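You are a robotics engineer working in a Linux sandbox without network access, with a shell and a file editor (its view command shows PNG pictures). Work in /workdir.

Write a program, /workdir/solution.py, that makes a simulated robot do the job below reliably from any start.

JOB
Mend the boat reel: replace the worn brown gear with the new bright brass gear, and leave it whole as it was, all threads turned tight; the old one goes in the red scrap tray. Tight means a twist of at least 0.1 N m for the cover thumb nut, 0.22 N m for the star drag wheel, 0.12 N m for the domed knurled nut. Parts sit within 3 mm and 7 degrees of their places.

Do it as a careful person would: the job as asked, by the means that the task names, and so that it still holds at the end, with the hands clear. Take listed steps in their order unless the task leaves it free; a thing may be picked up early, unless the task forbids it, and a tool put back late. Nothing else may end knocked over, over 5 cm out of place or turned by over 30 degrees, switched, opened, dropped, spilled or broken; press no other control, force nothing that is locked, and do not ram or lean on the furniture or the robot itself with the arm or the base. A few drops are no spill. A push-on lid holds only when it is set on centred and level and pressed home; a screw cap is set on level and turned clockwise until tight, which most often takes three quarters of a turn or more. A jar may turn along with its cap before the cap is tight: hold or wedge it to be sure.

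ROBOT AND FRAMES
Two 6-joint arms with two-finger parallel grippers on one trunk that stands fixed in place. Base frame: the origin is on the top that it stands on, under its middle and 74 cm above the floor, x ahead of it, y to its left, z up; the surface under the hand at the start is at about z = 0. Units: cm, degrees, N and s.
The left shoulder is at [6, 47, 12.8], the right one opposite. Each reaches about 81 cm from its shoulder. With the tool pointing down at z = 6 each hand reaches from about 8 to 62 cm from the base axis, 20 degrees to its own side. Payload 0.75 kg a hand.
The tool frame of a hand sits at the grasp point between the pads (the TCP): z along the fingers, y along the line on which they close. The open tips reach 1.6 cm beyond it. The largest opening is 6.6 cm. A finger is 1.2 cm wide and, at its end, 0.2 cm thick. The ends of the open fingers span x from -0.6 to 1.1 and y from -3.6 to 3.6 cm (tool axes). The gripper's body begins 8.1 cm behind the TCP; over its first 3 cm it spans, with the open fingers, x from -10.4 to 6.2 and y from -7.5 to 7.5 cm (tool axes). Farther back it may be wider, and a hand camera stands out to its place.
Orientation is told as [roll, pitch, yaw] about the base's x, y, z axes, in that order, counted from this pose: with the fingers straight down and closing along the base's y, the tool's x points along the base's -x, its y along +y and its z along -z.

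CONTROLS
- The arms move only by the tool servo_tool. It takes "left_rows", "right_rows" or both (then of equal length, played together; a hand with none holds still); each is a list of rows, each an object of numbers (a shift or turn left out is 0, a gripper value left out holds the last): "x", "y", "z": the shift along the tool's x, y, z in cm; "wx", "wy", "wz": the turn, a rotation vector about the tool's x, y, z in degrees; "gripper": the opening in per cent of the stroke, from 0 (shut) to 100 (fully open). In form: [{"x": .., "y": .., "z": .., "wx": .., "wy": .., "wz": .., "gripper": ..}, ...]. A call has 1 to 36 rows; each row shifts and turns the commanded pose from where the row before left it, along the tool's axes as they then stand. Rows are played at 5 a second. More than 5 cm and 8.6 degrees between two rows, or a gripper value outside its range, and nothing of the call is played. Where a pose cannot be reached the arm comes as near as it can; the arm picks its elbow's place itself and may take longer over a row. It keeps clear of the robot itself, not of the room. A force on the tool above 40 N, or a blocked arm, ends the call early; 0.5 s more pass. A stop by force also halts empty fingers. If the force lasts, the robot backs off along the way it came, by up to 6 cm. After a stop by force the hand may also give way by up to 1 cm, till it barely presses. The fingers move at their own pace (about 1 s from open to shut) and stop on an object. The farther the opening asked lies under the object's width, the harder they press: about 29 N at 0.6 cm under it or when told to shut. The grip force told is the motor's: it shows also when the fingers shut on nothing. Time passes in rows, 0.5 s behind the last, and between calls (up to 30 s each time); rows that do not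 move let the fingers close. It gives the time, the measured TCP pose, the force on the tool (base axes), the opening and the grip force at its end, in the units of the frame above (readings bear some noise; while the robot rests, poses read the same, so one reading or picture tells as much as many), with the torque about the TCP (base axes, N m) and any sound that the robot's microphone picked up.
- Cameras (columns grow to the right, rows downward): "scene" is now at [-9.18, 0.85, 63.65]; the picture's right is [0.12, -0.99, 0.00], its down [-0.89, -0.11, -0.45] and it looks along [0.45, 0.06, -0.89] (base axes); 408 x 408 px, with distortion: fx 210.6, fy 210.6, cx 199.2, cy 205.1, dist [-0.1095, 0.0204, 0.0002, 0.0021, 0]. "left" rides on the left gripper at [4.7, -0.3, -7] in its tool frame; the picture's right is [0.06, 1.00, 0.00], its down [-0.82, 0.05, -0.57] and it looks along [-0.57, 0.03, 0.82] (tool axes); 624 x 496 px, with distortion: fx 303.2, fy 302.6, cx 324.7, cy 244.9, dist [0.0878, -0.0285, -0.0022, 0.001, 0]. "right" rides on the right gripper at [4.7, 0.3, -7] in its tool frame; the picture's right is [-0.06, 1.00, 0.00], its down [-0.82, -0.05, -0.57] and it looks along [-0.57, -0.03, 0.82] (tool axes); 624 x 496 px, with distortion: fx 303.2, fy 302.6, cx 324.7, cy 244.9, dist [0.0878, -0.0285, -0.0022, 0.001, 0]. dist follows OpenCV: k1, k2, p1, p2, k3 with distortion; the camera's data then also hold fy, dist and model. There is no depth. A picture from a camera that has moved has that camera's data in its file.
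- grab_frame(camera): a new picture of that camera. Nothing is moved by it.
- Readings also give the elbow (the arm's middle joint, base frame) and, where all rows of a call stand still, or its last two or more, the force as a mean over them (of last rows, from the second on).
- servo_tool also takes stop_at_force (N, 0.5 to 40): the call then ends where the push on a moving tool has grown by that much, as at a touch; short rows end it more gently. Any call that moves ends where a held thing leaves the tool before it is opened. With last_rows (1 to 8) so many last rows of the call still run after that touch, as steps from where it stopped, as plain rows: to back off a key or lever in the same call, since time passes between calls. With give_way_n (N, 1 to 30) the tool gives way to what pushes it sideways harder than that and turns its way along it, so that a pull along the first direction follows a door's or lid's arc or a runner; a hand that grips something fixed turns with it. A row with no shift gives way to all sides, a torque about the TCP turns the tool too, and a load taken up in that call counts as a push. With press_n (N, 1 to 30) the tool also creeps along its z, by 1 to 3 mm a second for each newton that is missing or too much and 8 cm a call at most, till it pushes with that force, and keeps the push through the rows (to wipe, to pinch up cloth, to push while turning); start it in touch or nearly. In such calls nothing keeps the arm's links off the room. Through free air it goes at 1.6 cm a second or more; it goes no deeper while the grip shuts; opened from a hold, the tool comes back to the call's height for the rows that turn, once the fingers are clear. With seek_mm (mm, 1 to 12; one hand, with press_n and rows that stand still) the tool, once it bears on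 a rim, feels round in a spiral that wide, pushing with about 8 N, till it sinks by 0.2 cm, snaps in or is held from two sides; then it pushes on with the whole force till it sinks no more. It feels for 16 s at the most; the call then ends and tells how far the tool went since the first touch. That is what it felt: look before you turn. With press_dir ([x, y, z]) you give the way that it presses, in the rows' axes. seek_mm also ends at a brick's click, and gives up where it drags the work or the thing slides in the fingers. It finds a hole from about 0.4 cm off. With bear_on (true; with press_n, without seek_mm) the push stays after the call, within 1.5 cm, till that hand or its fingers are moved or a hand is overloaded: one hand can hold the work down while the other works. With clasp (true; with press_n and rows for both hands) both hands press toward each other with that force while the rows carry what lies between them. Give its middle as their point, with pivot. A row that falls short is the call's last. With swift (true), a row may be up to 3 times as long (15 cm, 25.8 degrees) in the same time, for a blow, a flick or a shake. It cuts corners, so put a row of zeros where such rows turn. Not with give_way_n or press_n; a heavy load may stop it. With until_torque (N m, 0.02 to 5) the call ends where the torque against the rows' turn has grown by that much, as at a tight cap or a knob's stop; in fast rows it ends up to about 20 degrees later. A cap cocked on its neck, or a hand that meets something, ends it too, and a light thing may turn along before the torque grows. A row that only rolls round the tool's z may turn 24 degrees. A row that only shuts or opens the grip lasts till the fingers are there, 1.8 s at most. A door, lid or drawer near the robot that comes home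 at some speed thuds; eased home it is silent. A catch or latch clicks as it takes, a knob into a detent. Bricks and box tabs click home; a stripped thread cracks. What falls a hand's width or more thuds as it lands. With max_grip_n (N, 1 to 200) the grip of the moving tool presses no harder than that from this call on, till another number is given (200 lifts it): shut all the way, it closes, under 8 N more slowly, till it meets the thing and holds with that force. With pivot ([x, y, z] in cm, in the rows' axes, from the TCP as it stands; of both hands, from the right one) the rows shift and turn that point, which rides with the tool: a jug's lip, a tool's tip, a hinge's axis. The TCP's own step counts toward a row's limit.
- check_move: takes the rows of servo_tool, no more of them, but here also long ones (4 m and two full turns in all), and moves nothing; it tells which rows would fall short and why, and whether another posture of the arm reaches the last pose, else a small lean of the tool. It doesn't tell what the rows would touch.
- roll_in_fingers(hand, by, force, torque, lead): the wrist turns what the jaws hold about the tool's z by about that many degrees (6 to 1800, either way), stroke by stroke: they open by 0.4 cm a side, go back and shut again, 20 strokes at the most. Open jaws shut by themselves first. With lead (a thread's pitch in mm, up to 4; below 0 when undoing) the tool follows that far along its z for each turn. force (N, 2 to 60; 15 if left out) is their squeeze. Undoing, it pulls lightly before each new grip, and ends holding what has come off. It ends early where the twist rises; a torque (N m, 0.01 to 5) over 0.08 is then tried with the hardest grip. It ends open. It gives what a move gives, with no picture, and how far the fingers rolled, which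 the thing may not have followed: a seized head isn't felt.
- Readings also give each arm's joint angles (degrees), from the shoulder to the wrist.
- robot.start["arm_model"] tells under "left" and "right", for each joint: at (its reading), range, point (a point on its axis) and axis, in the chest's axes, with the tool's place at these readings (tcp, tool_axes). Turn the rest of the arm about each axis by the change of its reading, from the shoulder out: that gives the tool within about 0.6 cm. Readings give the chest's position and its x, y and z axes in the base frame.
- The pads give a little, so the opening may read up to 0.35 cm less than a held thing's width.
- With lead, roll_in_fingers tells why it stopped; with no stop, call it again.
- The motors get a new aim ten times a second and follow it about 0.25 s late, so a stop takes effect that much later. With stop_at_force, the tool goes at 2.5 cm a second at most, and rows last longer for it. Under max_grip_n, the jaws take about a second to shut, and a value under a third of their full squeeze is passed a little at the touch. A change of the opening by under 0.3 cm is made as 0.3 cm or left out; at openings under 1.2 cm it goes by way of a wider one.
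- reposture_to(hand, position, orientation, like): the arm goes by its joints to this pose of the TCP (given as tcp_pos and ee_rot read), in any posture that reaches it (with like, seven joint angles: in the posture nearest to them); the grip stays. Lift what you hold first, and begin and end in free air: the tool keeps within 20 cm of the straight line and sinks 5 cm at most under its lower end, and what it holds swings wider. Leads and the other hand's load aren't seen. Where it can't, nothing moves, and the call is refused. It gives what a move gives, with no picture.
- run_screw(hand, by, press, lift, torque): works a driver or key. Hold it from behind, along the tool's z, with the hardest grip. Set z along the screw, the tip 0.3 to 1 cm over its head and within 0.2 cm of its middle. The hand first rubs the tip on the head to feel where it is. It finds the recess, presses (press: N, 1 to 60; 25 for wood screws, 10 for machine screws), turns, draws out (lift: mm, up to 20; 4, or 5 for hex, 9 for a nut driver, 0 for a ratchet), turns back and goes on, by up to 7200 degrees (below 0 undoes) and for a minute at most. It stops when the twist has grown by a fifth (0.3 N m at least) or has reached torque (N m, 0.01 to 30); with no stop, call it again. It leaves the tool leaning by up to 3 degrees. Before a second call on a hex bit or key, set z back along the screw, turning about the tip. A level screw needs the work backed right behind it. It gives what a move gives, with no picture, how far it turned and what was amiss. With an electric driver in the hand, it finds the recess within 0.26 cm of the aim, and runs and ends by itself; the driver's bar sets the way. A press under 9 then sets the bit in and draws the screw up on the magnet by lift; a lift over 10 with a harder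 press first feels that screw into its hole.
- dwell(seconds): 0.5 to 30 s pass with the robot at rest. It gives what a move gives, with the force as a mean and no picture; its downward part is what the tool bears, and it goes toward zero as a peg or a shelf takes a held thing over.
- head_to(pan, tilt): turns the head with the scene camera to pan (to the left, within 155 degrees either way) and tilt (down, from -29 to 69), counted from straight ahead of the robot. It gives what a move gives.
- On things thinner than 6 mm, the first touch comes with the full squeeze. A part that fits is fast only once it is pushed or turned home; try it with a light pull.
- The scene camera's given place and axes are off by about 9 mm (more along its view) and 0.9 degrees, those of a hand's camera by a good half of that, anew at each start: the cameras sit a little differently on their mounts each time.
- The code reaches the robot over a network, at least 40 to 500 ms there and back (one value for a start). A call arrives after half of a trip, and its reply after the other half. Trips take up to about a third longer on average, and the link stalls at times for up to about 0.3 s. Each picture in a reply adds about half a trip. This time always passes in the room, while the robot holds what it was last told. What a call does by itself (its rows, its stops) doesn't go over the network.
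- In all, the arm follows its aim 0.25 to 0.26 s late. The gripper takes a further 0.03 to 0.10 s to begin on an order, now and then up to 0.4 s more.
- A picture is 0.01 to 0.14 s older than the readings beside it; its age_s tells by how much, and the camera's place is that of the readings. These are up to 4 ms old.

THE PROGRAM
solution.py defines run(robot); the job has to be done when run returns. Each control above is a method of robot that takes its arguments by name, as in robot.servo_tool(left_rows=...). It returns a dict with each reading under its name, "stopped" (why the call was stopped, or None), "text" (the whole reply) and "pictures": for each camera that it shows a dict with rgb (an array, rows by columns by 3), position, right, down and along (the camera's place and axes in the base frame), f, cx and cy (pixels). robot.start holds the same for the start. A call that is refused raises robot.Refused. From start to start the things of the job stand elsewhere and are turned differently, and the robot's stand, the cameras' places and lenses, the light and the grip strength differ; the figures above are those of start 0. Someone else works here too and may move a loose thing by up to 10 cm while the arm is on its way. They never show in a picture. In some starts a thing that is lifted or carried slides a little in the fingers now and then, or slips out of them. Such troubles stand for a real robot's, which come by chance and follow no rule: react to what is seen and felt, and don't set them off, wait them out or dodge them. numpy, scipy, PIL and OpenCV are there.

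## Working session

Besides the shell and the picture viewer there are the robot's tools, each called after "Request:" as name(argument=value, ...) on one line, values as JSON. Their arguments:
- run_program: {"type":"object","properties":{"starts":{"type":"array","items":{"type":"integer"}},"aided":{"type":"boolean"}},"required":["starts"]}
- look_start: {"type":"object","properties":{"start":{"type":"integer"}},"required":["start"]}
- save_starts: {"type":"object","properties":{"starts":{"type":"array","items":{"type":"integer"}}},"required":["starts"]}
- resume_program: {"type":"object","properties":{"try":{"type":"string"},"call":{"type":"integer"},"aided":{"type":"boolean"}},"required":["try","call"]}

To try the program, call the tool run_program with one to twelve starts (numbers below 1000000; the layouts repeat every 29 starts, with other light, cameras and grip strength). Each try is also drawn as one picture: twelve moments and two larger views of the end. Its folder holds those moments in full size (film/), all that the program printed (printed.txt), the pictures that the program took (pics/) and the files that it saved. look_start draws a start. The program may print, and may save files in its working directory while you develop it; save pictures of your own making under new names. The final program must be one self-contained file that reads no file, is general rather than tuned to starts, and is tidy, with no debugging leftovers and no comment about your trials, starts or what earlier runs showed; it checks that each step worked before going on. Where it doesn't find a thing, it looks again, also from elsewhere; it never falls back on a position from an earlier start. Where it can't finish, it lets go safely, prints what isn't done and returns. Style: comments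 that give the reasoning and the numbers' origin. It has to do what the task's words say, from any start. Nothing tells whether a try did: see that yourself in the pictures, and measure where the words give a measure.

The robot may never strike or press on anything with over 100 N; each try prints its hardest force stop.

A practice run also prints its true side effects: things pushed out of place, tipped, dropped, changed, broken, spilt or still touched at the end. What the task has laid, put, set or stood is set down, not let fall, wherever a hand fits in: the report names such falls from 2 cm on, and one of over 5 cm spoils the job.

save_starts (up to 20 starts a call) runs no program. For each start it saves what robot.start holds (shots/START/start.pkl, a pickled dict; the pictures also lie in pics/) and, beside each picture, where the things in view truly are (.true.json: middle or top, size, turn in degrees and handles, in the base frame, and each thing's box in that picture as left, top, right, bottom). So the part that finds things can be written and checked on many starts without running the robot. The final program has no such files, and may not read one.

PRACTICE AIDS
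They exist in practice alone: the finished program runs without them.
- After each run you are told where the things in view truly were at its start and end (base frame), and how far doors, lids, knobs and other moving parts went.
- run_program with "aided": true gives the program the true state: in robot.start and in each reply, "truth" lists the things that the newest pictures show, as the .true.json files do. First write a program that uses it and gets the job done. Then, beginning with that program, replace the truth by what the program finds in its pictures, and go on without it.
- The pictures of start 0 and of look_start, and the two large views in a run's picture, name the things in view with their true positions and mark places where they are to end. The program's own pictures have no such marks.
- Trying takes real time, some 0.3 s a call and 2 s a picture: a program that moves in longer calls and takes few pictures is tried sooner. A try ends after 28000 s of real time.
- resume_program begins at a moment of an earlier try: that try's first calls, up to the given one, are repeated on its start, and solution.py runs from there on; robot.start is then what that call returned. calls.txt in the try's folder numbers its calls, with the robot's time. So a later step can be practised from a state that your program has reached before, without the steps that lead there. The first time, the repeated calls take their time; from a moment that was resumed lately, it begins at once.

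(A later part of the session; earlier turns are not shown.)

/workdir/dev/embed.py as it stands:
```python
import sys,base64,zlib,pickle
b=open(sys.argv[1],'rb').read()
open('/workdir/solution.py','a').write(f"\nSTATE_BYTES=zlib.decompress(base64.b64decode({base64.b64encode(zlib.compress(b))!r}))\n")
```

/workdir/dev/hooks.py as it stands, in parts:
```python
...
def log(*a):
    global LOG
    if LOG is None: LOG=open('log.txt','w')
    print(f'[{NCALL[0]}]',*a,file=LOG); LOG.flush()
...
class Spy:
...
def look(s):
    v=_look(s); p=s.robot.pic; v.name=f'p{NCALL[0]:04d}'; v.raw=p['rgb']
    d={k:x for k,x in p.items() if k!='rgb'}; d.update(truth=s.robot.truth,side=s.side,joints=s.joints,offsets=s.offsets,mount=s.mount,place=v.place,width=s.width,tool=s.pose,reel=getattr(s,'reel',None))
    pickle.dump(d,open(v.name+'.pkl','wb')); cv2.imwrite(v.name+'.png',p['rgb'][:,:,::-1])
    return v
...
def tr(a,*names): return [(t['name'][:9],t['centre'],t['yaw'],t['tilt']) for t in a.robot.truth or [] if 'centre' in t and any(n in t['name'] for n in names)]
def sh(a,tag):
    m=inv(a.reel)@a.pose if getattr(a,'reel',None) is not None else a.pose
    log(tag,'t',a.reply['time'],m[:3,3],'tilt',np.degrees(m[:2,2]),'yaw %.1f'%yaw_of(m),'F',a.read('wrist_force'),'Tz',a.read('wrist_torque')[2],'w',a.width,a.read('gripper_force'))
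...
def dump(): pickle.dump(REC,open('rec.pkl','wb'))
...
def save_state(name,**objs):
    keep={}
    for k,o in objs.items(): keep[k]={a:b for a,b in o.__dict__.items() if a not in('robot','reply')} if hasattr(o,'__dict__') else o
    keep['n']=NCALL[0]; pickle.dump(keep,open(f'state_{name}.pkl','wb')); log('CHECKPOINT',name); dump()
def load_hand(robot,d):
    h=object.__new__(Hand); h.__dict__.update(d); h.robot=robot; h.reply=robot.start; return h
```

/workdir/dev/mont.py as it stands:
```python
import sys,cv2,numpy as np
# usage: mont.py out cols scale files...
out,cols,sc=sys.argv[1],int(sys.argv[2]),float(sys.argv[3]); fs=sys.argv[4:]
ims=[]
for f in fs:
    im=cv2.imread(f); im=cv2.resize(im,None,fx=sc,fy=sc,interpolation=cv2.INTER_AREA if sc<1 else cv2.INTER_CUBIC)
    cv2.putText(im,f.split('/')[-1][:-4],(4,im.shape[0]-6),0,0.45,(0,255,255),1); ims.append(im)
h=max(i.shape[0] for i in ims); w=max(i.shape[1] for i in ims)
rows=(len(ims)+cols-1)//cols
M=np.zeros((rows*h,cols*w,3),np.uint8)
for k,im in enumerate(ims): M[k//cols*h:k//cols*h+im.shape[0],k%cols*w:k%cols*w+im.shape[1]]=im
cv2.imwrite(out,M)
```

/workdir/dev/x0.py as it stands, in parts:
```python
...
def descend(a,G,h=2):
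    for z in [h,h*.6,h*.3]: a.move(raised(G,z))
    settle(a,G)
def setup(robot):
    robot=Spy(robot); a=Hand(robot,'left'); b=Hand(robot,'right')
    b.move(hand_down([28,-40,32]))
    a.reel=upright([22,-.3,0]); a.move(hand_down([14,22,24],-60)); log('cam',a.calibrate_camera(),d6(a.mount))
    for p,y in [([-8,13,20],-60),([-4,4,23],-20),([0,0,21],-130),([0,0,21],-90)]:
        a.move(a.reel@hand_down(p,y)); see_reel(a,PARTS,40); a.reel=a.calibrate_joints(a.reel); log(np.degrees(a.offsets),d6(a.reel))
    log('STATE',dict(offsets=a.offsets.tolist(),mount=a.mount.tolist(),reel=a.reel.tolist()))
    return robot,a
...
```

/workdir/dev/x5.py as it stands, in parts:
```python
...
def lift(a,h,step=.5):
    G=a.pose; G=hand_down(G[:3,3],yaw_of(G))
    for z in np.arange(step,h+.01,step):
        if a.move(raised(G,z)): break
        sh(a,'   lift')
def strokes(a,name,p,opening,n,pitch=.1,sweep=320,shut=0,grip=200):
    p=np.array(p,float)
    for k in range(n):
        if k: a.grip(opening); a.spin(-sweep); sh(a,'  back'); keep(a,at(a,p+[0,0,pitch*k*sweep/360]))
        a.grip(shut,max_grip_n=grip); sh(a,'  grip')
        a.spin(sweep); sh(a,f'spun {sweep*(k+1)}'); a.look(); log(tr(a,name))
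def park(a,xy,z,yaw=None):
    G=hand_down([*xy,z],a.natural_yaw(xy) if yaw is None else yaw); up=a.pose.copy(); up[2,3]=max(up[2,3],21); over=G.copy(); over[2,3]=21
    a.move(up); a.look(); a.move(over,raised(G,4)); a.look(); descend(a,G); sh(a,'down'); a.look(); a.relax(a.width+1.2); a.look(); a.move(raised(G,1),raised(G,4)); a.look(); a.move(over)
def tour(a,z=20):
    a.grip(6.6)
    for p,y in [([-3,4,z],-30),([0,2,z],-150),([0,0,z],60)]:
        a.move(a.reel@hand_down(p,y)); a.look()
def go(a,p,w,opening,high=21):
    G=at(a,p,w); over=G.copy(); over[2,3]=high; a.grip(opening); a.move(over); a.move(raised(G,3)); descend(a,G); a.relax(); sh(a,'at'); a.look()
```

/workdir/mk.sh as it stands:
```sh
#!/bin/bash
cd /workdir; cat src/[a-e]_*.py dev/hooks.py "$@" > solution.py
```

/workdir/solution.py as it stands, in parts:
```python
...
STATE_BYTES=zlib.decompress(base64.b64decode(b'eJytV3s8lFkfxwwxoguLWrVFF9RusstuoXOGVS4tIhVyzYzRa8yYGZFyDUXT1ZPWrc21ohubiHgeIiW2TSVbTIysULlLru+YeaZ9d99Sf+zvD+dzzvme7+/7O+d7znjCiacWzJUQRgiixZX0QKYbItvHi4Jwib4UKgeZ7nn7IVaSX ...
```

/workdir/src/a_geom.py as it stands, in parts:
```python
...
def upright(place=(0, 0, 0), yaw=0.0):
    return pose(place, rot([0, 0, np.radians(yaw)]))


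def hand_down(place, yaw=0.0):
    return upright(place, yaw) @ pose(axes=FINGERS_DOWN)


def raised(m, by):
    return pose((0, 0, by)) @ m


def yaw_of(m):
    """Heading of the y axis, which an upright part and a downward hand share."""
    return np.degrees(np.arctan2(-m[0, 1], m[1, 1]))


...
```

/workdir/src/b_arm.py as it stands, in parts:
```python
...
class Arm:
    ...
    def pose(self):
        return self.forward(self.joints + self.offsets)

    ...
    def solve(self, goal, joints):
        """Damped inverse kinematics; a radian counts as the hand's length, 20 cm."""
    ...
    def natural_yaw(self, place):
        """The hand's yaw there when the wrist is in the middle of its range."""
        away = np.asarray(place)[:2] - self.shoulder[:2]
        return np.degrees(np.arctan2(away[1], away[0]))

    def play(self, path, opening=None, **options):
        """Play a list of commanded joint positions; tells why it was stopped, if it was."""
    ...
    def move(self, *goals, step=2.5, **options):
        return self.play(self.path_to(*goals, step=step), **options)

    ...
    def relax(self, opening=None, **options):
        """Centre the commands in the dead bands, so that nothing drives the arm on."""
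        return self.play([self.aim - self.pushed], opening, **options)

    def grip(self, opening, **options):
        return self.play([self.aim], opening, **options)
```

```bash
cd /workdir && d=$(ls -d runs/021*); echo $d; cat $d/log.txt | grep -v "  grip t" | cut -c1-170; python3 dev/mont.py m.png 3 0.6 $(ls $d/p0*.png | tail -9)
```

```text
runs/021_start3
[234]    lift t 300.8 [-0.5   0.37 15.06] tilt [-0.37  0.83] yaw 55.2 F [ 1.4 -9.8  6. ] Tz 0.06 w 4.4 14.1
[235]    lift t 301.7 [-0.51  0.36 15.28] tilt [0.08 0.61] yaw 55.2 F [-0.7  0.4 -3.4] Tz 0.04 w 4.4 13.5
[236]    lift t 302.5 [-0.38  0.24 16.49] tilt [ 0.1  -0.54] yaw 55.0 F [-4.6  6.3 -9.6] Tz 0.02 w 4.4 13.8
[237]    lift t 303.3 [-0.38  0.21 17.08] tilt [ 0.18 -0.59] yaw 55.3 F [-2.7  6.8 -9.5] Tz -0.03 w 4.4 13.4
[238]    lift t 304.1 [-0.29  0.25 17.95] tilt [ 0.68 -0.59] yaw 55.3 F [-2.   8.5 -6.7] Tz -0.05 w 4.4 13.2
[239]    lift t 304.9 [-0.5   0.33 18.48] tilt [ 0.08 -0.39] yaw 55.1 F [-4.8 15.2 -8.3] Tz 0.0 w 4.4 13.1
[242]    >> servo_tool {} stopped in row 5 (left hand): the held thing left the tool; the commanded pose is now the measured one
[247] settle 0 [-0.    0.05  0.05 -0.14  0.12  0.05]
[247] down t 314.0 [11.14 22.64  2.45] tilt [-0.12 -0.14] yaw -42.1 F [ 1.6 -2.2  5.8] Tz 0.05 w 0.0 15.3
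[268] settle 1 [-0.03 -0.04  0.03 -0.4  -0.13  0.08]
[269] at t 339.1 [-0.09  0.05 13.26] tilt [-0.14 -0.16] yaw -71.1 F [-3.1 10.2 -4.3] Tz 0.02 w 2.98 0.0
[271] grip sleeve t 340.6 [-0.04 -0.02 13.28] tilt [ 0.01 -0.33] yaw -71.1 F [  3.2 -11.4   7.7] Tz 0.01 w 1.68 12.9
[273]    lift t 341.5 [-0.05  0.05 13.77] tilt [ 0.02 -0.01] yaw -71.1 F [-5.  16.2 -6. ] Tz 0.0 w 1.68 12.6
[274]    lift t 342.3 [-0.07  0.06 14.51] tilt [0.05 0.21] yaw -71.2 F [-5.8 14.6 -6.8] Tz -0.05 w 1.68 12.7
[275]    lift t 343.1 [-0.06  0.04 15.78] tilt [-0.17  0.24] yaw -71.2 F [-6.4 18.9 -5.8] Tz 0.03 w 1.68 12.4
[276]    lift t 343.9 [-0.01 -0.02 16.36] tilt [-0.11  0.06] yaw -70.9 F [-6.8 18.1 -7.8] Tz -0.02 w 1.68 12.4
[277]    lift t 344.7 [-0.02  0.   16.63] tilt [0.08 0.11] yaw -71.1 F [-3.9 15.7 -8.2] Tz 0.0 w 1.68 13.1
[278]    lift t 345.5 [ 0.01 -0.13 17.84] tilt [ 0.22 -0.36] yaw -71.1 F [-4.6 16.3 -7.4] Tz 0.0 w 1.68 12.4
[279]    lift t 346.3 [-0.05 -0.   18.65] tilt [ 0.02 -0.01] yaw -71.1 F [-6.4 18.8 -7.3] Tz 0.04 w 1.68 12.9
[280]    lift t 347.1 [-0.09  0.06 19.24] tilt [-0.17 -0.06] yaw -71.1 F [-8.1 21.2 -9.6] Tz 0.02 w 1.68 12.1
[281] [('white spa', [21.9, -0.3, 17.5], -90.0, 0), ('star drag', [33.0, -25.3, 1.3], -5.0, 0)]
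[289] settle 0 [-0.02 -0.04 -0.01  0.19 -0.03 -0.01]
[289] down t 356.0 [ 8.05 29.51  2.99] tilt [0.03 0.19] yaw -36.3 F [ 0.8 -3.2  5.6] Tz 0.01 w 1.68 12.6
[303] CHECKPOINT sleeve
[315] settle 5 [-0.07  0.05 -0.15  0.4  -0.03 -0.15]
[316] at t 386.6 [ 1.95  4.11 12.41] tilt [-0.14  0.13] yaw 132.9 F [ 0.  -0.1 -2.1] Tz -0.02 w 2.96 0.1
[319] spun 320 t 391.2 [ 2.02  4.22 12.48] tilt [-0.13  0.17] yaw 92.0 F [ 1.  -4.1  2.1] Tz -0.02 w 1.89 31.8
[320] [('cover thu', [24.1, 3.8, 11.4], -131.0, 0), ('cover thu', [19.9, 3.8, 11.3], -90.0, 0)]
[322]   back t 395.8 [ 2.    4.19 12.43] tilt [-0.08  0.07] yaw 133.5 F [ 0.4 -1.8 -2.6] Tz 0.02 w 2.87 0.0
[324] spun 640 t 400.2 [ 2.01  4.2  12.52] tilt [-0.03  0.07] yaw 92.3 F [ 0.1 -0.3  1.3] Tz -0.04 w 1.87 32.2
[325] [('cover thu', [24.1, 3.8, 11.5], -171.0, 0), ('cover thu', [19.9, 3.8, 11.3], -90.0, 0)]
[327]   back t 404.7 [ 1.96  4.31 12.35] tilt [-0.21  0.22] yaw 133.8 F [-2.3  4.1 -3.5] Tz 0.01 w 2.87 0.0
[331] spun 960 t 410.9 [ 2.03  4.04 12.84] tilt [ 0.16 -0.22] yaw 92.5 F [-1.8  6.9 -1.1] Tz -0.04 w 1.85 32.0
[332] [('cover thu', [24.1, 3.8, 11.6], 149.0, 0), ('cover thu', [19.9, 3.8, 11.3], -90.0, 0)]
[334]   back t 415.5 [ 2.08  4.03 12.84] tilt [ 0.24 -0.31] yaw 133.6 F [  3.7 -10.6   2. ] Tz 0.01 w 2.86 0.1
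[336] spun 1280 t 419.9 [ 2.02  4.01 12.94] tilt [ 0.16 -0.33] yaw 92.0 F [ 1.1 -4.   2. ] Tz 0.0 w 1.85 32.0
[337] [('cover thu', [24.1, 3.8, 11.7], 108.0, 0), ('cover thu', [19.9, 3.8, 11.3], -90.0, 0)]
[339]   back t 424.5 [ 2.06  4.09 12.95] tilt [ 0.18 -0.24] yaw 133.3 F [ 0.1 -0.7 -1.2] Tz 0.0 w 2.86 0.2
[341] spun 1600 t 429.1 [ 2.02  4.08 13.01] tilt [ 0.16 -0.22] yaw 92.4 F [ 1.2 -0.6  3.6] Tz 0.0 w 1.85 31.9
[342] [('cover thu', [24.1, 3.8, 11.7], 68.0, 0), ('cover thu', [19.9, 3.8, 11.3], -90.0, 0)]
[344]   back t 433.6 [ 2.01  4.05 13.01] tilt [ 0.17 -0.37] yaw 133.5 F [-1.8  0.7 -1.2] Tz 0.0 w 2.86 0.0
[346] spun 1920 t 438.0 [ 2.04  4.07 13.06] tilt [ 0.26 -0.43] yaw 92.4 F [-1.   0.9  2.3] Tz 0.01 w 1.85 32.5
[347] [('cover thu', [24.1, 3.8, 11.8], 27.0, 0), ('cover thu', [19.9, 3.8, 11.3], -90.0, 0)]
[349]   back t 442.5 [ 2.08  4.03 13.06] tilt [ 0.3  -0.52] yaw 133.6 F [-0.5  4.2 -1.9] Tz -0.06 w 2.86 0.0
[351] spun 2240 t 446.9 [ 2.04  4.05 13.13] tilt [ 0.36 -0.53] yaw 92.3 F [ 1.7 -2.8  4.3] Tz -0.01 w 1.84 31.4
[352] [('cover thu', [24.1, 3.8, 11.9], -14.0, 1), ('cover thu', [19.9, 3.8, 11.3], -90.0, 0)]
[354]   back t 451.4 [ 2.05  4.07 13.13] tilt [ 0.3  -0.52] yaw 133.7 F [-2.9  4.5 -2.8] Tz -0.01 w 2.92 0.1
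[356] spun 2560 t 455.8 [ 2.03  4.05 13.22] tilt [ 0.36 -0.42] yaw 92.4 F [-0.5 -1.  -0.1] Tz -0.02 w 1.85 31.7
[357] [('cover thu', [24.1, 3.8, 12.0], -54.0, 0), ('cover thu', [19.9, 3.8, 11.3], -90.0, 0)]
[358]    lift t 456.7 [ 2.01  4.1  13.52] tilt [ 0.15 -0.11] yaw 92.9 F [-7.3 16.  -4.1] Tz 0.03 w 1.85 32.0
[359]    lift t 457.6 [ 2.1   4.11 14.15] tilt [-0.05  0.18] yaw 92.8 F [-6.4 15.  -5. ] Tz -0.03 w 1.85 32.1
[360]    lift t 458.5 [ 2.17  4.06 14.76] tilt [-0.25  0.07] yaw 92.4 F [-3.8 12.  -5.9] Tz 0.02 w 1.85 32.3
[361]    lift t 459.3 [ 2.02  4.04 14.89] tilt [-0.05  0.37] yaw 92.3 F [ 2.9 -7.6 -1. ] Tz 0.0 w 1.85 32.1
[362] [('cover thu', [24.1, 3.8, 13.7], -54.0, 1), ('cover thu', [19.9, 3.8, 11.3], -90.0, 0)]
[370] settle 0 [-0.04  0.03 -0.06 -0.19 -0.1   0.02]
[370] down t 470.0 [ 2.02 29.52  1.84] tilt [ 0.1  -0.19] yaw -44.4 F [ 0.8 -2.   7.5] Tz -0.01 w 1.85 32.1
[384] settle 1 [-0.05 -0.02  0.05 -0.1  -0.05  0.09]
[385] at t 485.7 [-2.1   4.17 12.46] tilt [0.08 0.04] yaw 128.1 F [ 1.4 -0.8 -0.4] Tz -0.04 w 3.04 0.0
[388] spun 320 t 490.4 [-2.17  4.16 12.53] tilt [-0.03 -0.03] yaw 87.3 F [-0.7  4.7  2. ] Tz -0.01 w 1.87 32.1
[389] [('cover thu', [24.3, 29.2, 0.7], 169.0, 0), ('cover thu', [19.9, 3.8, 11.4], -130.0, 0)]
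[391]   back t 495.0 [-2.22  4.14 12.59] tilt [-0.01 -0.  ] yaw 128.7 F [ 1.  -1.6  1.3] Tz 0.01 w 2.87 0.1
[393] spun 640 t 499.4 [-2.15  4.14 12.66] tilt [-0.03 -0.03] yaw 87.1 F [-2.1  3.9  5. ] Tz 0.0 w 1.85 31.9
[394] [('cover thu', [24.3, 29.2, 0.7], 169.0, 0), ('cover thu', [19.9, 3.8, 11.5], -171.0, 0)]
[396]   back t 504.2 [-2.14  4.05 12.64] tilt [ 0.09 -0.32] yaw 128.2 F [ 0.5 -3.5  2.1] Tz -0.01 w 2.86 0.1
[398] spun 960 t 508.5 [-2.17  4.02 12.74] tilt [ 0.04 -0.34] yaw 87.1 F [-1.2  4.9 -0.5] Tz -0.04 w 1.85 32.2
[399] [('cover thu', [24.3, 29.2, 0.7], 169.0, 0), ('cover thu', [19.9, 3.8, 11.6], 148.0, 0)]
[401]   back t 513.1 [-2.17  4.05 12.71] tilt [ 0.08 -0.3 ] yaw 128.8 F [-0.7  5.5 -0.3] Tz 0.0 w 2.86 0.0
[403] spun 1280 t 517.5 [-2.17  4.06 12.78] tilt [ 0.04 -0.34] yaw 87.1 F [ 0.1 -0.3  6.1] Tz -0.02 w 1.84 31.9
[404] [('cover thu', [24.3, 29.2, 0.7], 169.0, 0), ('cover thu', [19.9, 3.8, 11.7], 106.0, 0)]
[406]   back t 522.0 [-2.16  3.99 12.78] tilt [ 0.04 -0.59] yaw 128.6 F [-0.3  0.6  1.7] Tz -0.03 w 2.94 0.0
[413] spun 1600 t 530.3 [-2.16  4.07 12.68] tilt [-0.13  0.1 ] yaw 88.2 F [ 2.4 -5.5  2.6] Tz 0.01 w 1.84 31.7
[414] [('cover thu', [24.3, 29.2, 0.7], 169.0, 0), ('cover thu', [19.9, 3.8, 11.7], 64.0, 0)]
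[416]   back t 534.9 [-2.16  4.11 12.66] tilt [-0.14  0.17] yaw 129.3 F [ 0.4 -1.8 -0.9] Tz 0.0 w 2.94 0.1
[421] spun 1920 t 541.6 [-2.14  4.1  12.95] tilt [-0.06 -0.2 ] yaw 88.6 F [-0.8  3.1 -0.1] Tz -0.02 w 1.85 32.2
[422] [('cover thu', [24.3, 29.2, 0.7], 169.0, 0), ('cover thu', [19.9, 3.8, 11.8], 23.0, 0)]
[424]   back t 546.1 [-2.14  4.12 12.95] tilt [-0.04 -0.12] yaw 129.7 F [-0.2 -0.8 -1.7] Tz -0.03 w 2.86 0.1
[426] spun 2240 t 550.5 [-2.12  4.13 13.04] tilt [-0.06 -0.19] yaw 88.8 F [ 1.  -1.2 -1.1] Tz -0.01 w 1.84 32.0
[427] [('cover thu', [24.3, 29.2, 0.7], 169.0, 0), ('cover thu', [19.9, 3.8, 11.9], -18.0, 0)]
[429]   back t 555.0 [-2.08  4.18 13.04] tilt [ 0.04 -0.05] yaw 130.0 F [ 0.2 -3.4 -0.7] Tz -0.02 w 2.94 0.0
[431] spun 2560 t 559.4 [-2.12  4.11 13.04] tilt [ 0.04 -0.3 ] yaw 88.8 F [ 0.5 -4.1  0.6] Tz 0.02 w 1.85 32.2
[432] [('cover thu', [24.3, 29.2, 0.7], 169.0, 0), ('cover thu', [19.9, 3.8, 11.9], -57.0, 0)]
[433]    lift t 560.3 [-2.15  4.2  13.34] tilt [-0.14  0.12] yaw 89.2 F [-2.4  6.4 -6.7] Tz -0.02 w 1.85 31.9
[434]    lift t 561.1 [-2.09  4.08 14.11] tilt [0.06 0.2 ] yaw 88.9 F [-0.4  4.3 -7.2] Tz 0.06 w 1.85 32.0
[435]    lift t 561.9 [-2.08  4.08 14.25] tilt [-0.03  0.3 ] yaw 88.8 F [ 0.3 -2.8 -5.9] Tz 0.03 w 1.85 32.1
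[436]    lift t 562.7 [-2.14  4.15 14.98] tilt [ 0.13 -0.21] yaw 88.8 F [ 0.3  0.5 -7.1] Tz -0.08 w 1.85 32.3
[437] [('cover thu', [24.3, 29.2, 0.7], 169.0, 0), ('cover thu', [19.9, 3.8, 13.9], -57.0, 0)]
[447] settle 2 [ 0.03  0.06 -0.11  0.25 -0.04  0.13]
[447] down t 574.9 [-3.91 29.48  1.79] tilt [0.04 0.25] yaw -55.6 F [ 2.2 -0.7 -3.3] Tz 0.04 w 1.85 32.1
[461] CHECKPOINT nuts
```

View /workdir/m.png

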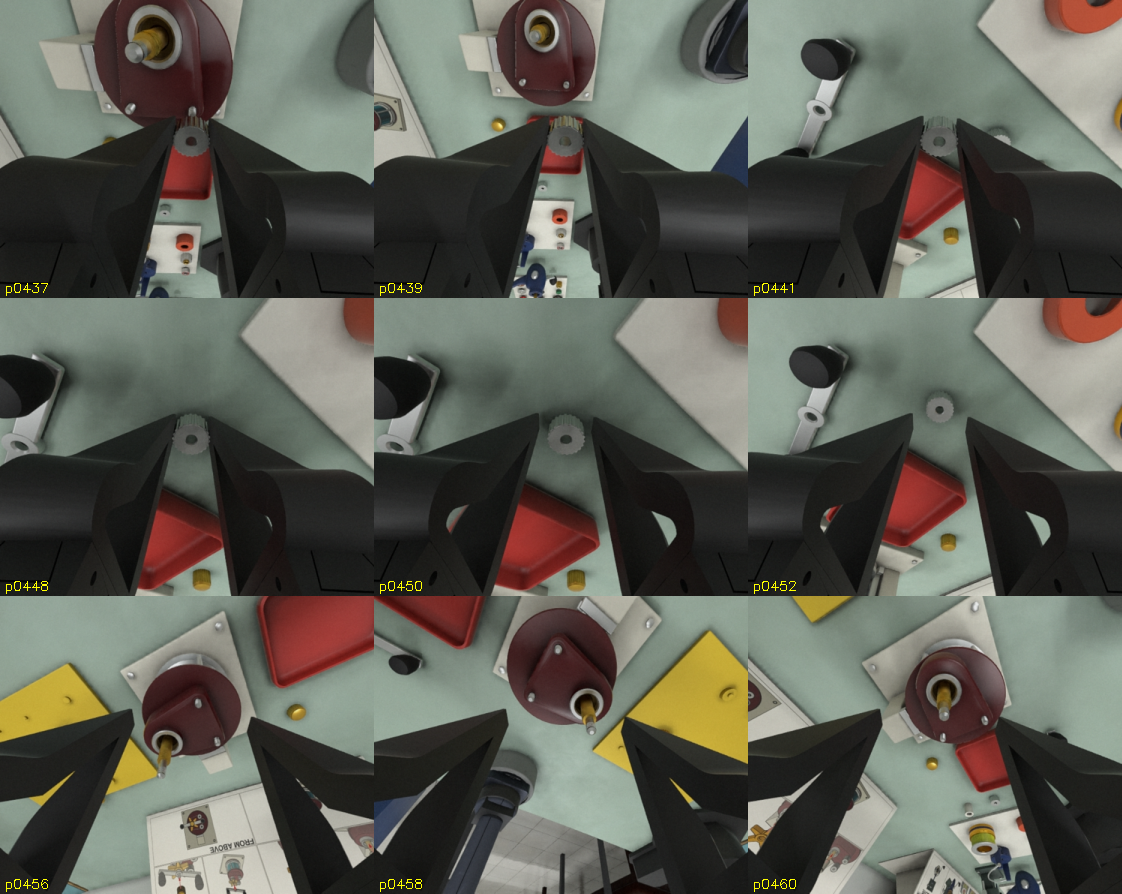

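```bash
cd /workdir && cat > dev/x7.py <<'E'
def run(robot):
    robot=Spy(robot); S=pickle.loads(STATE_BYTES); NCALL[0]=S['n']; a=load_hand(robot,S['a'])
    W=lambda yaw: yaw-a.natural_yaw(a.reel[:3,3])+yaw_of(a.reel)
    def side_tour():
        for p,y in [([-1,3,18],-90),([2,3,17.5],0),([-3,2,17.5],-180),([0,6,17.5],90)]:
            a.move(a.reel@hand_down(p,y)); a.look()
    side_tour()
    go(a,[0,0.6,10.7],W(-90),6.6,19); a.grip(0,max_grip_n=20); sh(a,'grip cover'); a.look(); lift(a,7.5,.75); a.look(); log(tr(a,'case','gear'))
    park(a,[34,21],2.35,-90); tour(a,18); side_tour(); a.grip(6.6); log([t for t in robot.truth if 'gear' in t['name']]); save_state('cover',a=a)
    go(a,[0,0,10.6],W(-90),5.4,19); a.grip(0,max_grip_n=20); sh(a,'grip gear'); a.look(); lift(a,7.5,.75); a.look(); log(tr(a,'case','gear'))
    park(a,[21,18],2.3,-90); tour(a,18); side_tour(); a.grip(6.6); save_state('old',a=a)
    for z,y in [(13,-90),(13,-20),(13,90),(11,-90)]: a.move(a.reel@hand_down([0,0,z],y)); a.look()
    a.move(a.reel@hand_down([0,0,20],-90))
E
./mk.sh dev/x0.py dev/x5.py dev/x7.py; python3 dev/embed.py runs/021_start3/state_nuts.pkl
```

```text
(no output)
```

Request:
resume_program(try="runs/021_start3", call=461, aided=true)

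```text
start 3: the program crashed; ended at 599 s after 3 calls; force stops 5, the hardest at 78 N; side effects: none; picture: runs/022_start3/film.png
truly, at the start (base frame, cm): bright brass gear middle [20.4, -16.9, 1.6], turned -31.0 degrees; gear case cover middle [22.0, 1.0, 9.9], turned -90.0 degrees; twin knob handle middle [22.0, -0.3, 15.6], turned -90.0 degrees; cover thumb nut middle [24.1, 3.8, 11.3], turned -90.0 degrees; cover thumb nut middle [19.9, 3.8, 11.3], turned -90.0 degrees; star drag wheel middle [22.0, -0.5, 13.2], turned -90.0 degrees; domed knurled nut middle [22.0, -0.3, 15.3], turned -90.0 degrees; red scrap tray top [21.3, 18.0, 0.4], turned -90.0 degrees; red scrap tray middle [21.3, 18.0, 1.1], turned -90.0 degrees; yellow parts board middle [22.9, -22.3, 0.9], turned -91.0 degrees; surf reel spool middle [30.8, 38.8, 3.0], turned -90.0 degrees; leaflet middle [53.4, 1.3, 13.3], turned -92.0 degrees; clutch hood middle [20.3, 38.5, 1.7], turned -90.0 degrees; white parts board middle [27.2, 45.0, 0.8], turned -90.0 degrees; roller clutch middle [19.8, 46.2, 1.6], turned -90.0 degrees; surf reel rotor middle [30.6, 50.5, 3.7], turned -90.0 degrees
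truly, at the end (base frame, cm): bright brass gear middle [20.4, -16.9, 1.6], turned -31.0 degrees; gear case cover middle [22.0, 1.0, 9.9], turned -90.0 degrees; twin knob handle middle [11.3, 22.2, 1.7], turned -89.0 degrees; cover thumb nut middle [24.1, 3.8, 11.3], turned -90.0 degrees; cover thumb nut middle [19.9, 3.8, 11.3], turned -90.0 degrees; star drag wheel middle [38.3, 38.4, 1.1], turned -130.0 degrees; domed knurled nut middle [31.4, 14.2, 0.8], turned -155.0 degrees; red scrap tray top [21.3, 18.0, 0.4], turned -90.0 degrees; surf reel spool middle [32.7, 38.5, 3.0], turned -92.0 degrees; clutch hood middle [20.4, 38.5, 1.7], turned -90.0 degrees; surf reel rotor middle [30.6, 50.5, 3.7], turned -90.0 degrees; roller clutch middle [19.8, 46.2, 1.6], turned -90.0 degrees; white parts board middle [27.2, 45.0, 0.8], turned -90.0 degrees; pinion bearing middle [19.8, 52.8, 1.6], turned -90.0 degrees; yellow parts board middle [22.9, -22.3, 0.9], turned -91.0 degrees; red scrap tray middle [21.3, 18.0, 1.1], turned -90.0 degrees
Traceback (most recent call last):
  File "solution.py", line 684, in run
    side_tour()
    ~~~~~~~~~^^
  File "solution.py", line 683, in side_tour
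    a.move(a.reel@hand_down(p,y)); a.look()
    ~~~~~~^^^^^^^^^^^^^^^^^^^^^^^
  File "solution.py", line 220, in move
    return self.play(self.path_to(*goals, step=step), **options)
           ~~~~~~~~~^^^^^^^^^^^^^^^^^^^^^^^^^^^^^^^^^^^^^^^^^^^^
  File "solution.py", line 612, in play
    q0=s.joints.copy(); a0=s.aim.copy(); r=_play(s,path,opening,**k)
                                           ~~~~~^^^^^^^^^^^^^^^^^^^^
  File "solution.py", line 182, in play
    self.take(self.robot.servo_tool(**{f"{self.side}_rows": rows}, **options))
              ~~~~~~~~~~~~~~~~~~~~~^^^^^^^^^^^^^^^^^^^^^^^^^^^^^^^^^^^^^^^^^^
  File "solution.py", line 592, in f
    r=getattr(s.r,n)(**k); NCALL[0]+=1
Refused: row 6 steps farther than a row can; nothing moved
```

```bash
cd /workdir && d=$(ls -d runs/022*); echo $d; cat $d/log.txt | grep -v "  grip t" | cut -c1-420; python3 dev/mont.py m.png 6 0.42 $(ls $d/p0*.png | tail -36)
```

```text
runs/022_start3
[462]    >> servo_tool {} stops so far: 5, the hardest at 78 N
```

View /workdir/m.png

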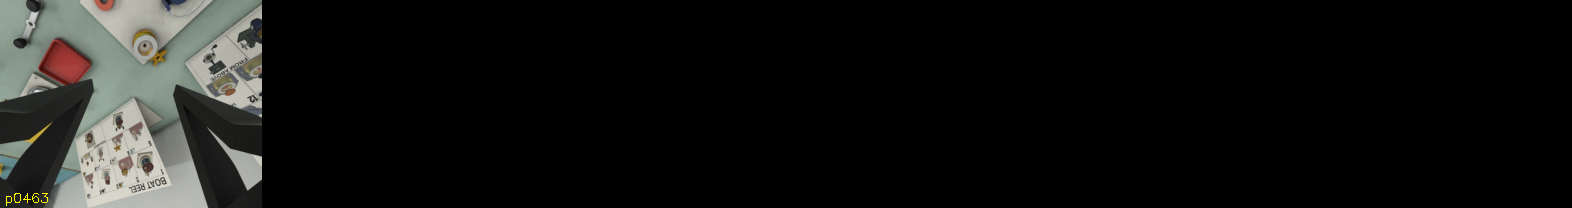

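```bash
cd /workdir && cat >> dev/x5.py <<'E'
def shut(a,n):
    for k in range(3):
        w=a.width; r=a.play([a.aim]*3,0,max_grip_n=n)
        if not r and (k or True): break
    sh(a,f'  shut {k}')
def swing(a,centre,deg,**k):
    n=int(abs(deg)/7)+1; P=a.pose; P=hand_down(P[:3,3],yaw_of(P))
    goals=[upright(centre,deg*i/n)@pose(-np.array(centre))@P for i in range(1,n+1)]
    q=a.joints; path=[]
    for g in goals: q=a.solve(g,q+a.offsets)-a.offsets; path.append(a.aim+q-a.joints)
    return a.play(path,**k)
E
cat > dev/x6.py <<'E'
def run(robot):
    robot,a=setup(robot); W=lambda yaw: yaw-a.natural_yaw(a.reel[:3,3])+yaw_of(a.reel)
    def side_tour():
        for p,y in [([-1,3,18],-90),([2,3,17.5],0),([-3,2,17.5],-180),([0,6,17.5],90)]:
            a.move(a.reel@hand_down(p,y)); a.look()
    go(a,[0,0,16.4],-160,3.2)
    strokes(a,'dome',[0,0,16.4],3.2,7)
    lift(a,2); a.look(); log(tr(a,'dome','handle','star'))
    park(a,[31,14],1.9)
    go(a,[0,0,15.45],W(-90),3.0)
    a.grip(0,max_grip_n=15); sh(a,'grip handle'); a.look(); lift(a,2.5); a.look(); log(tr(a,'handle','star'))
    park(a,[11,22],1.65,-90); a.grip(4.4); save_state('handle',a=a)
    for k in range(6):
        G=a.reel@hand_down([0,0,14.25+.08*k],-234)@pose([.5,0,0])
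        if k: a.grip(4.4); a.move(raised(a.pose,1)); a.move(raised(a.pose,1))
        a.move(raised(G,2.3 if k else 5)); descend(a,G); a.relax(); sh(a,'at star'); shut(a,15); a.look()
        swing(a,a.reel[:3,3],288); sh(a,f'swung {k}'); a.look(); log(tr(a,'star'))
    lift(a,3); a.look(); park(a,[11,31],1.65); tour(a,18); a.grip(3); save_state('star',a=a)
    go(a,[0,0,13.25],0,3.0,19); a.grip(0,max_grip_n=15); sh(a,'grip sleeve'); a.look(); lift(a,6,.75); a.look(); log(tr(a,'sleeve','star'))
    park(a,[30,29],3.0)
    for p,xy in [([2.1,4.13,12.45],[24,29]),([-2.1,4.13,12.45],[18,29])]:
        go(a,p,-160,2.9,19); strokes(a,'thumb',p,2.9,7); lift(a,2); a.look(); log(tr(a,'thumb'))
        park(a,xy,1.9)
    a.grip(6.6); save_state('nuts',a=a); side_tour()
    go(a,[0,0.6,10.7],W(-90),6.6,19); a.grip(0,max_grip_n=20); sh(a,'grip cover'); a.look(); lift(a,7.5,.75); a.look(); log(tr(a,'case','gear'))
    park(a,[34,21],2.35,-90); tour(a,18); side_tour(); a.grip(6.6); log([t for t in robot.truth if 'worn' in t['name']]); save_state('cover',a=a)
    go(a,[0,0,10.6],W(-90),5.4,19); a.grip(0,max_grip_n=20); sh(a,'grip gear'); a.look(); lift(a,7.5,.75); a.look(); log(tr(a,'case','gear'))
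    park(a,[21,18],2.3,-90); tour(a,18); side_tour(); a.grip(6.6); save_state('old',a=a)
    for z,y in [(17,-90),(13,-90),(13,-20),(13,90),(11,-90)]: a.move(a.reel@hand_down([0,0,z],y)); a.look()
    a.move(a.reel@hand_down([0,0,20],-90)); dump()
E
./mk.sh dev/x0.py dev/x5.py dev/x6.py
```

```text
(no output)
```

Request:
run_program(starts=[3], aided=true)

```text
start 3: the program ran to its end; ended at 667 s after 548 calls; force stops 0; side effects: none; picture: runs/023_start3/film.png
truly, at the start (base frame, cm): bright brass gear middle [20.4, -16.9, 1.6], turned -31.0 degrees; gear case cover middle [22.0, 1.0, 9.9], turned -90.0 degrees; twin knob handle middle [22.0, -0.3, 15.6], turned -90.0 degrees; cover thumb nut middle [24.1, 3.8, 11.3], turned -90.0 degrees; cover thumb nut middle [19.9, 3.8, 11.3], turned -90.0 degrees; star drag wheel middle [22.0, -0.5, 13.2], turned -90.0 degrees; domed knurled nut middle [22.0, -0.3, 15.3], turned -90.0 degrees; red scrap tray top [21.3, 18.0, 0.4], turned -90.0 degrees; red scrap tray middle [21.3, 18.0, 1.1], turned -90.0 degrees; yellow parts board middle [22.9, -22.3, 0.9], turned -91.0 degrees; surf reel spool middle [30.8, 38.8, 3.0], turned -90.0 degrees; leaflet middle [53.4, 1.3, 13.3], turned -92.0 degrees; clutch hood middle [20.3, 38.5, 1.7], turned -90.0 degrees; white parts board middle [27.2, 45.0, 0.8], turned -90.0 degrees; roller clutch middle [19.8, 46.2, 1.6], turned -90.0 degrees; surf reel rotor middle [30.6, 50.5, 3.7], turned -90.0 degrees
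truly, at the end (base frame, cm): bright brass gear middle [20.4, -16.9, 1.6], turned -31.0 degrees; gear case cover middle [34.3, 22.1, 1.5], turned -88.0 degrees; white spacer sleeve middle [30.6, 29.0, 1.2], turned -54.0 degrees; twin knob handle middle [11.2, 22.1, 1.7], turned -86.0 degrees; cover thumb nut middle [24.3, 29.1, 0.7], turned -150.0 degrees; cover thumb nut middle [18.3, 29.1, 0.7], turned -159.0 degrees; star drag wheel middle [11.4, 30.8, 0.5], turned 72.0 degrees; domed knurled nut middle [31.4, 14.1, 0.8], turned -156.0 degrees; worn brown gear middle [21.6, 18.3, 1.2], turned -89.0 degrees; red scrap tray top [21.3, 18.0, 0.4], turned -90.0 degrees; red scrap tray middle [21.3, 18.0, 1.1], turned -90.0 degrees; yellow parts board middle [22.9, -22.3, 0.9], turned -91.0 degrees; leaflet middle [53.4, 1.3, 13.3], turned -92.0 degrees; clutch hood middle [20.3, 38.5, 1.7], turned -90.0 degrees; surf reel spool middle [30.8, 38.8, 3.0], turned -90.0 degrees
```

```bash
cd /workdir; d=$(ls -d runs/023*); echo $d; sed -n '/CHECKPOINT handle/,/CHECKPOINT star/p;/CHECKPOINT nuts/,$p' $d/log.txt | cut -c1-200; python3 dev/mont.py m.png 6 0.42 $(ls $d/p0*.png | tail -36)
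```

```text
runs/023_start3
[124] CHECKPOINT handle
[131] settle 2 [ 0.01  0.03  0.03 -0.04 -0.13  0.08]
[132] at star t 153.4 [ 0.23 -0.26 14.29] tilt [-0.17  0.23] yaw 126.1 F [-4.2 13.7 -4. ] Tz -0.01 w 4.42 0.1
[133]   shut 0 t 155.4 [ 0.23 -0.36 14.32] tilt [0.08 0.05] yaw 126.2 F [-3.9 12.8  0. ] Tz 0.02 w 2.92 14.7
[136] swung 0 t 165.2 [-0.3  -0.36 14.37] tilt [ 0.07 -0.21] yaw 53.5 F [-1.6  6.5 -0.2] Tz -0.04 w 2.91 14.2
[137] [('star drag', [21.8, -0.4, 13.2], -163.0, 0)]
[145] settle 0 [-0.02  0.01  0.03  0.12 -0.02 -0.03]
[146] at star t 175.5 [ 0.3  -0.46 14.21] tilt [0.08 0.04] yaw 126.0 F [ 2.6 -8.5  4.4] Tz 0.0 w 4.4 0.0
[147]   shut 0 t 177.5 [ 0.29 -0.45 14.15] tilt [ 0.05 -0.1 ] yaw 126.1 F [ 0.9 -0.8  0.1] Tz -0.05 w 3.08 15.4
[150] swung 1 t 187.2 [-0.37 -0.43 14.21] tilt [ 0.02 -0.43] yaw 53.4 F [-4.6 13.9 -3. ] Tz -0.1 w 3.04 15.0
[151] [('star drag', [21.9, -0.1, 13.3], 125.0, 0)]
[159] settle 0 [ 0.   -0.06  0.04  0.12 -0.03 -0.14]
[160] at star t 197.5 [ 0.32 -0.49 14.4 ] tilt [0.08 0.03] yaw 125.8 F [  4.1 -10.7   5.1] Tz -0.01 w 4.35 0.1
[161]   shut 0 t 199.5 [ 0.3  -0.45 14.2 ] tilt [0.08 0.03] yaw 125.8 F [ 0.9 -1.4  1.1] Tz 0.01 w 3.08 15.1
[164] swung 2 t 209.2 [-0.37 -0.43 14.23] tilt [-0.16 -0.03] yaw 53.2 F [-6.1 16.6 -5.8] Tz -0.06 w 3.04 14.2
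[165] [('star drag', [22.1, -0.1, 13.4], 53.0, 0)]
[176] settle 3 [-0.02 -0.02 -0.01 -0.07  0.09  0.07]
[177] at star t 222.3 [ 0.33 -0.56 14.42] tilt [ 0.13 -0.41] yaw 126.0 F [ 2.6 -7.5  0.5] Tz -0.02 w 4.45 0.0
[178]   shut 0 t 224.3 [ 0.31 -0.45 14.41] tilt [ 0.05 -0.1 ] yaw 125.9 F [ 0.6  0.3 -0.1] Tz 0.01 w 3.06 14.2
[181] swung 3 t 234.2 [-0.35 -0.37 14.52] tilt [ 0.32 -0.54] yaw 53.5 F [-3.7 11.9 -7.7] Tz -0.11 w 2.98 15.2
[182] [('star drag', [22.2, -0.4, 13.5], -19.0, 0)]
[190] settle 0 [-0.04 -0.01  0.01  0.12 -0.02 -0.04]
[191] at star t 244.3 [ 0.29 -0.46 14.25] tilt [-0.   -0.02] yaw 126.0 F [  3.9 -13.    5.1] Tz -0.04 w 4.37 0.0
[192]   shut 0 t 246.3 [ 0.31 -0.44 14.25] tilt [-0.01 -0.01] yaw 126.2 F [ 1.8 -5.5  2.1] Tz 0.01 w 3.08 15.4
[195] swung 4 t 256.1 [-0.38 -0.46 14.3 ] tilt [-0.01 -0.15] yaw 53.4 F [-5.  15.3 -3.7] Tz -0.06 w 3.04 14.9
[196] [('star drag', [22.0, -0.5, 13.6], -91.0, 0)]
[209] settle 5 [-0.06  0.01 -0.03  0.13 -0.02  0.16]
[210] at star t 270.3 [ 0.24 -0.52 14.62] tilt [ 0.02 -0.24] yaw 126.1 F [ 3.3 -9.9  1.1] Tz 0.04 w 4.35 0.1
[211]   shut 0 t 272.1 [ 0.3  -0.47 14.62] tilt [-0.03 -0.16] yaw 126.0 F [  3.7 -10.1   2.2] Tz -0.03 w 3.04 14.2
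[214] swung 5 t 281.8 [-0.47 -0.17 15.71] tilt [ 0.44 -1.02] yaw 53.6 F [-6.4 19.  -7.3] Tz -0.04 w 2.89 13.3
[215] [('star drag', [21.6, -0.3, 14.5], -162.0, 7)]
[216]    lift t 282.7 [-0.4  -0.13 16.04] tilt [-0.07 -0.21] yaw 54.1 F [-6.  18.1 -7.2] Tz -0.08 w 2.89 12.4
[217]    lift t 283.5 [-0.39 -0.12 16.78] tilt [0.1  0.16] yaw 54.0 F [-5.9 20.1 -7.8] Tz -0.04 w 2.89 12.8
[218]    lift t 284.5 [-0.64 -0.27 17.26] tilt [-0.1   0.07] yaw 53.6 F [-3.9 14.6 -5.8] Tz 0.03 w 2.89 12.8
[219]    lift t 285.3 [-0.47 -0.09 17.33] tilt [-0.21  0.4 ] yaw 53.4 F [-5.5 12.9 -7.7] Tz -0.01 w 2.89 13.1
[220]    lift t 286.1 [-0.41 -0.17 18.01] tilt [0.04 0.07] yaw 53.4 F [-2.4  9.6 -6.8] Tz -0.02 w 2.89 13.3
[221]    lift t 286.9 [-0.57 -0.14 18.73] tilt [0.04 0.08] yaw 53.5 F [-4.1 11.7 -7.7] Tz -0.02 w 2.89 13.4
[230] settle 0 [-0.03 -0.03  0.08 -0.03  0.02  0.25]
[230] down t 297.6 [-11.05  31.28   1.73] tilt [-0.02 -0.03] yaw -71.6 F [ 0.5  1.  12.3] Tz 0.01 w 2.87 12.8
[244] CHECKPOINT star
[413] CHECKPOINT nuts
[433] settle 5 [ 0.05 -0.05 -0.11  0.09  0.04 -0.16]
[434] at t 552.0 [ 0.13  0.45 10.59] tilt [ 0.14 -0.22] yaw -89.9 F [  4.6 -12.4   0.1] Tz 0.01 w 6.54 0.0
[436] grip cover t 553.5 [ 0.04  0.47 10.58] tilt [ 0.05 -0.11] yaw -89.9 F [ 0.6 -3.3  0.1] Tz -0.02 w 4.96 18.8
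[438]    lift t 554.5 [ 0.    0.49 11.03] tilt [-0.15  0.1 ] yaw -90.0 F [ 0.4  0.  -7.9] Tz -0.03 w 4.96 19.1
[439]    lift t 555.5 [-0.04  0.49 12.19] tilt [-0.05  0.09] yaw -90.1 F [ 1.2 -3.  -8.7] Tz -0.1 w 4.96 18.6
[440]    lift t 556.2 [ 0.    0.48 12.7 ] tilt [0.15 0.18] yaw -89.9 F [-1.4 -2.  -9.2] Tz 0.01 w 4.96 18.4
[441]    lift t 557.0 [ 0.18  0.55 13.6 ] tilt [ 0.03 -0.11] yaw -89.7 F [-0.4  0.5 -8.7] Tz 0.01 w 4.96 18.6
[442]    lift t 557.8 [ 0.09  0.47 14.48] tilt [ 0.03 -0.12] yaw -89.9 F [ 0.1  2.1 -7.6] Tz -0.01 w 4.96 18.7
[443]    lift t 558.6 [ 0.1   0.5  15.07] tilt [-0.06  0.09] yaw -89.9 F [ 1.1  2.7 -7.8] Tz 0.03 w 4.96 19.1
[444]    lift t 559.4 [ 0.    0.45 15.81] tilt [-0.07  0.09] yaw -90.0 F [ 0.2  2.3 -8.3] Tz 0.0 w 4.96 18.4
[445]    lift t 560.2 [ 0.    0.46 16.51] tilt [ 0.22 -0.22] yaw -90.0 F [ 0.4  0.7 -7.8] Tz -0.01 w 4.96 18.8
[446]    lift t 561.0 [-0.11  0.53 17.47] tilt [-0.27 -0.1 ] yaw -90.0 F [-3.3  9.  -8.2] Tz -0.02 w 4.96 18.9
[447]    lift t 561.9 [ 0.06  0.48 18.41] tilt [ 0.22 -0.32] yaw -89.9 F [-5.7 16.4 -7.6] Tz 0.0 w 4.96 18.7
[448] [('bright br', [20.4, -16.9, 1.6], -31.0, 0), ('gear case', [22.1, 1.0, 17.8], -89.0, 0)]
[458] settle 2 [-0.04 -0.01 -0.02 -0.09  0.08  0.02]
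[458] down t 572.0 [12.07 21.59  2.33] tilt [-0.08 -0.09] yaw -89.2 F [ 2.4 -2.8  3.7] Tz -0.03 w 4.96 19.6
[480] [{'name': 'worn brown gear', 'centre': [22.0, -0.3, 9.6], 'size': [3.8, 3.8, 1.5], 'yaw': -90.0, 'tilt': 0, 'foot_top_z': [8.8, 10.3]}]
[480] CHECKPOINT cover
[488] settle 1 [-0.03 -0.06 -0.11  0.11  0.25  0.05]
[489] at t 608.2 [-0.02 -0.08 10.4 ] tilt [-0.16 -0.1 ] yaw -89.9 F [ 2.2 -7.6  3.5] Tz 0.02 w 5.36 0.1
[491] grip gear t 609.8 [-0.01 -0.08 10.41] tilt [-0.15  0.  ] yaw -89.9 F [ 0.8 -2.7  1.2] Tz -0.05 w 3.74 17.5
[493]    lift t 610.7 [-0.03 -0.04 10.55] tilt [0.06 0.3 ] yaw -90.0 F [ 0.5  1.3 -9.1] Tz -0.03 w 3.74 17.6
[494]    lift t 611.5 [-0.05 -0.07 11.48] tilt [-0.34  0.51] yaw -90.0 F [ 0.1 -0.2 -8.6] Tz -0.01 w 3.74 17.9
[495]    lift t 612.3 [-0.02 -0.04 12.62] tilt [-0.06  0.1 ] yaw -89.6 F [ 1.3 -4.2 -9.6] Tz -0.07 w 3.74 17.5
[496]    lift t 613.0 [-0.02 -0.03 13.34] tilt [0.14 0.19] yaw -90.1 F [ 1.1 -3.8 -9.9] Tz 0.01 w 3.74 17.2
[497]    lift t 613.8 [-0.03 -0.04 14.09] tilt [ 0.23 -0.02] yaw -90.1 F [ 0.4 -1.8 -8.6] Tz 0.03 w 3.74 17.8
[498]    lift t 614.6 [-0.05 -0.05 14.98] tilt [-0.17 -0.  ] yaw -90.0 F [-1.7  1.1 -9.1] Tz -0.05 w 3.74 17.1
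[499]    lift t 615.5 [-0.05 -0.01 15.59] tilt [-0.17  0.1 ] yaw -90.0 F [-1.8  4.  -8.1] Tz -0.03 w 3.74 17.4
[500]    lift t 616.4 [-0.03 -0.09 16.6 ] tilt [-0.08 -0.11] yaw -90.0 F [-2.8  7.5 -8.1] Tz -0.01 w 3.74 17.8
[501]    lift t 617.2 [ 0.07 -0.05 17.24] tilt [ 0.13 -0.01] yaw -90.0 F [-3.4 11.5 -8.5] Tz 0.01 w 3.74 17.6
[502]    lift t 618.0 [ 0.04 -0.04 17.83] tilt [ 0.13 -0.11] yaw -90.0 F [-3.8 13.7 -9.3] Tz -0.03 w 3.74 17.8
[503] [('bright br', [20.4, -16.9, 1.6], -31.0, 0), ('gear case', [34.3, 22.1, 1.5], -88.0, 0), ('worn brow', [22.1, -0.3, 17.0], -90.0, 0)]
[515] settle 4 [ 0.02  0.01  0.09 -0.04 -0.12  0.1 ]
[515] down t 629.3 [-0.82 18.44  2.39] tilt [ 0.12 -0.04] yaw -89.1 F [ 2.5 -0.8 -9.2] Tz 0.07 w 3.74 18.2
[537] CHECKPOINT old
```

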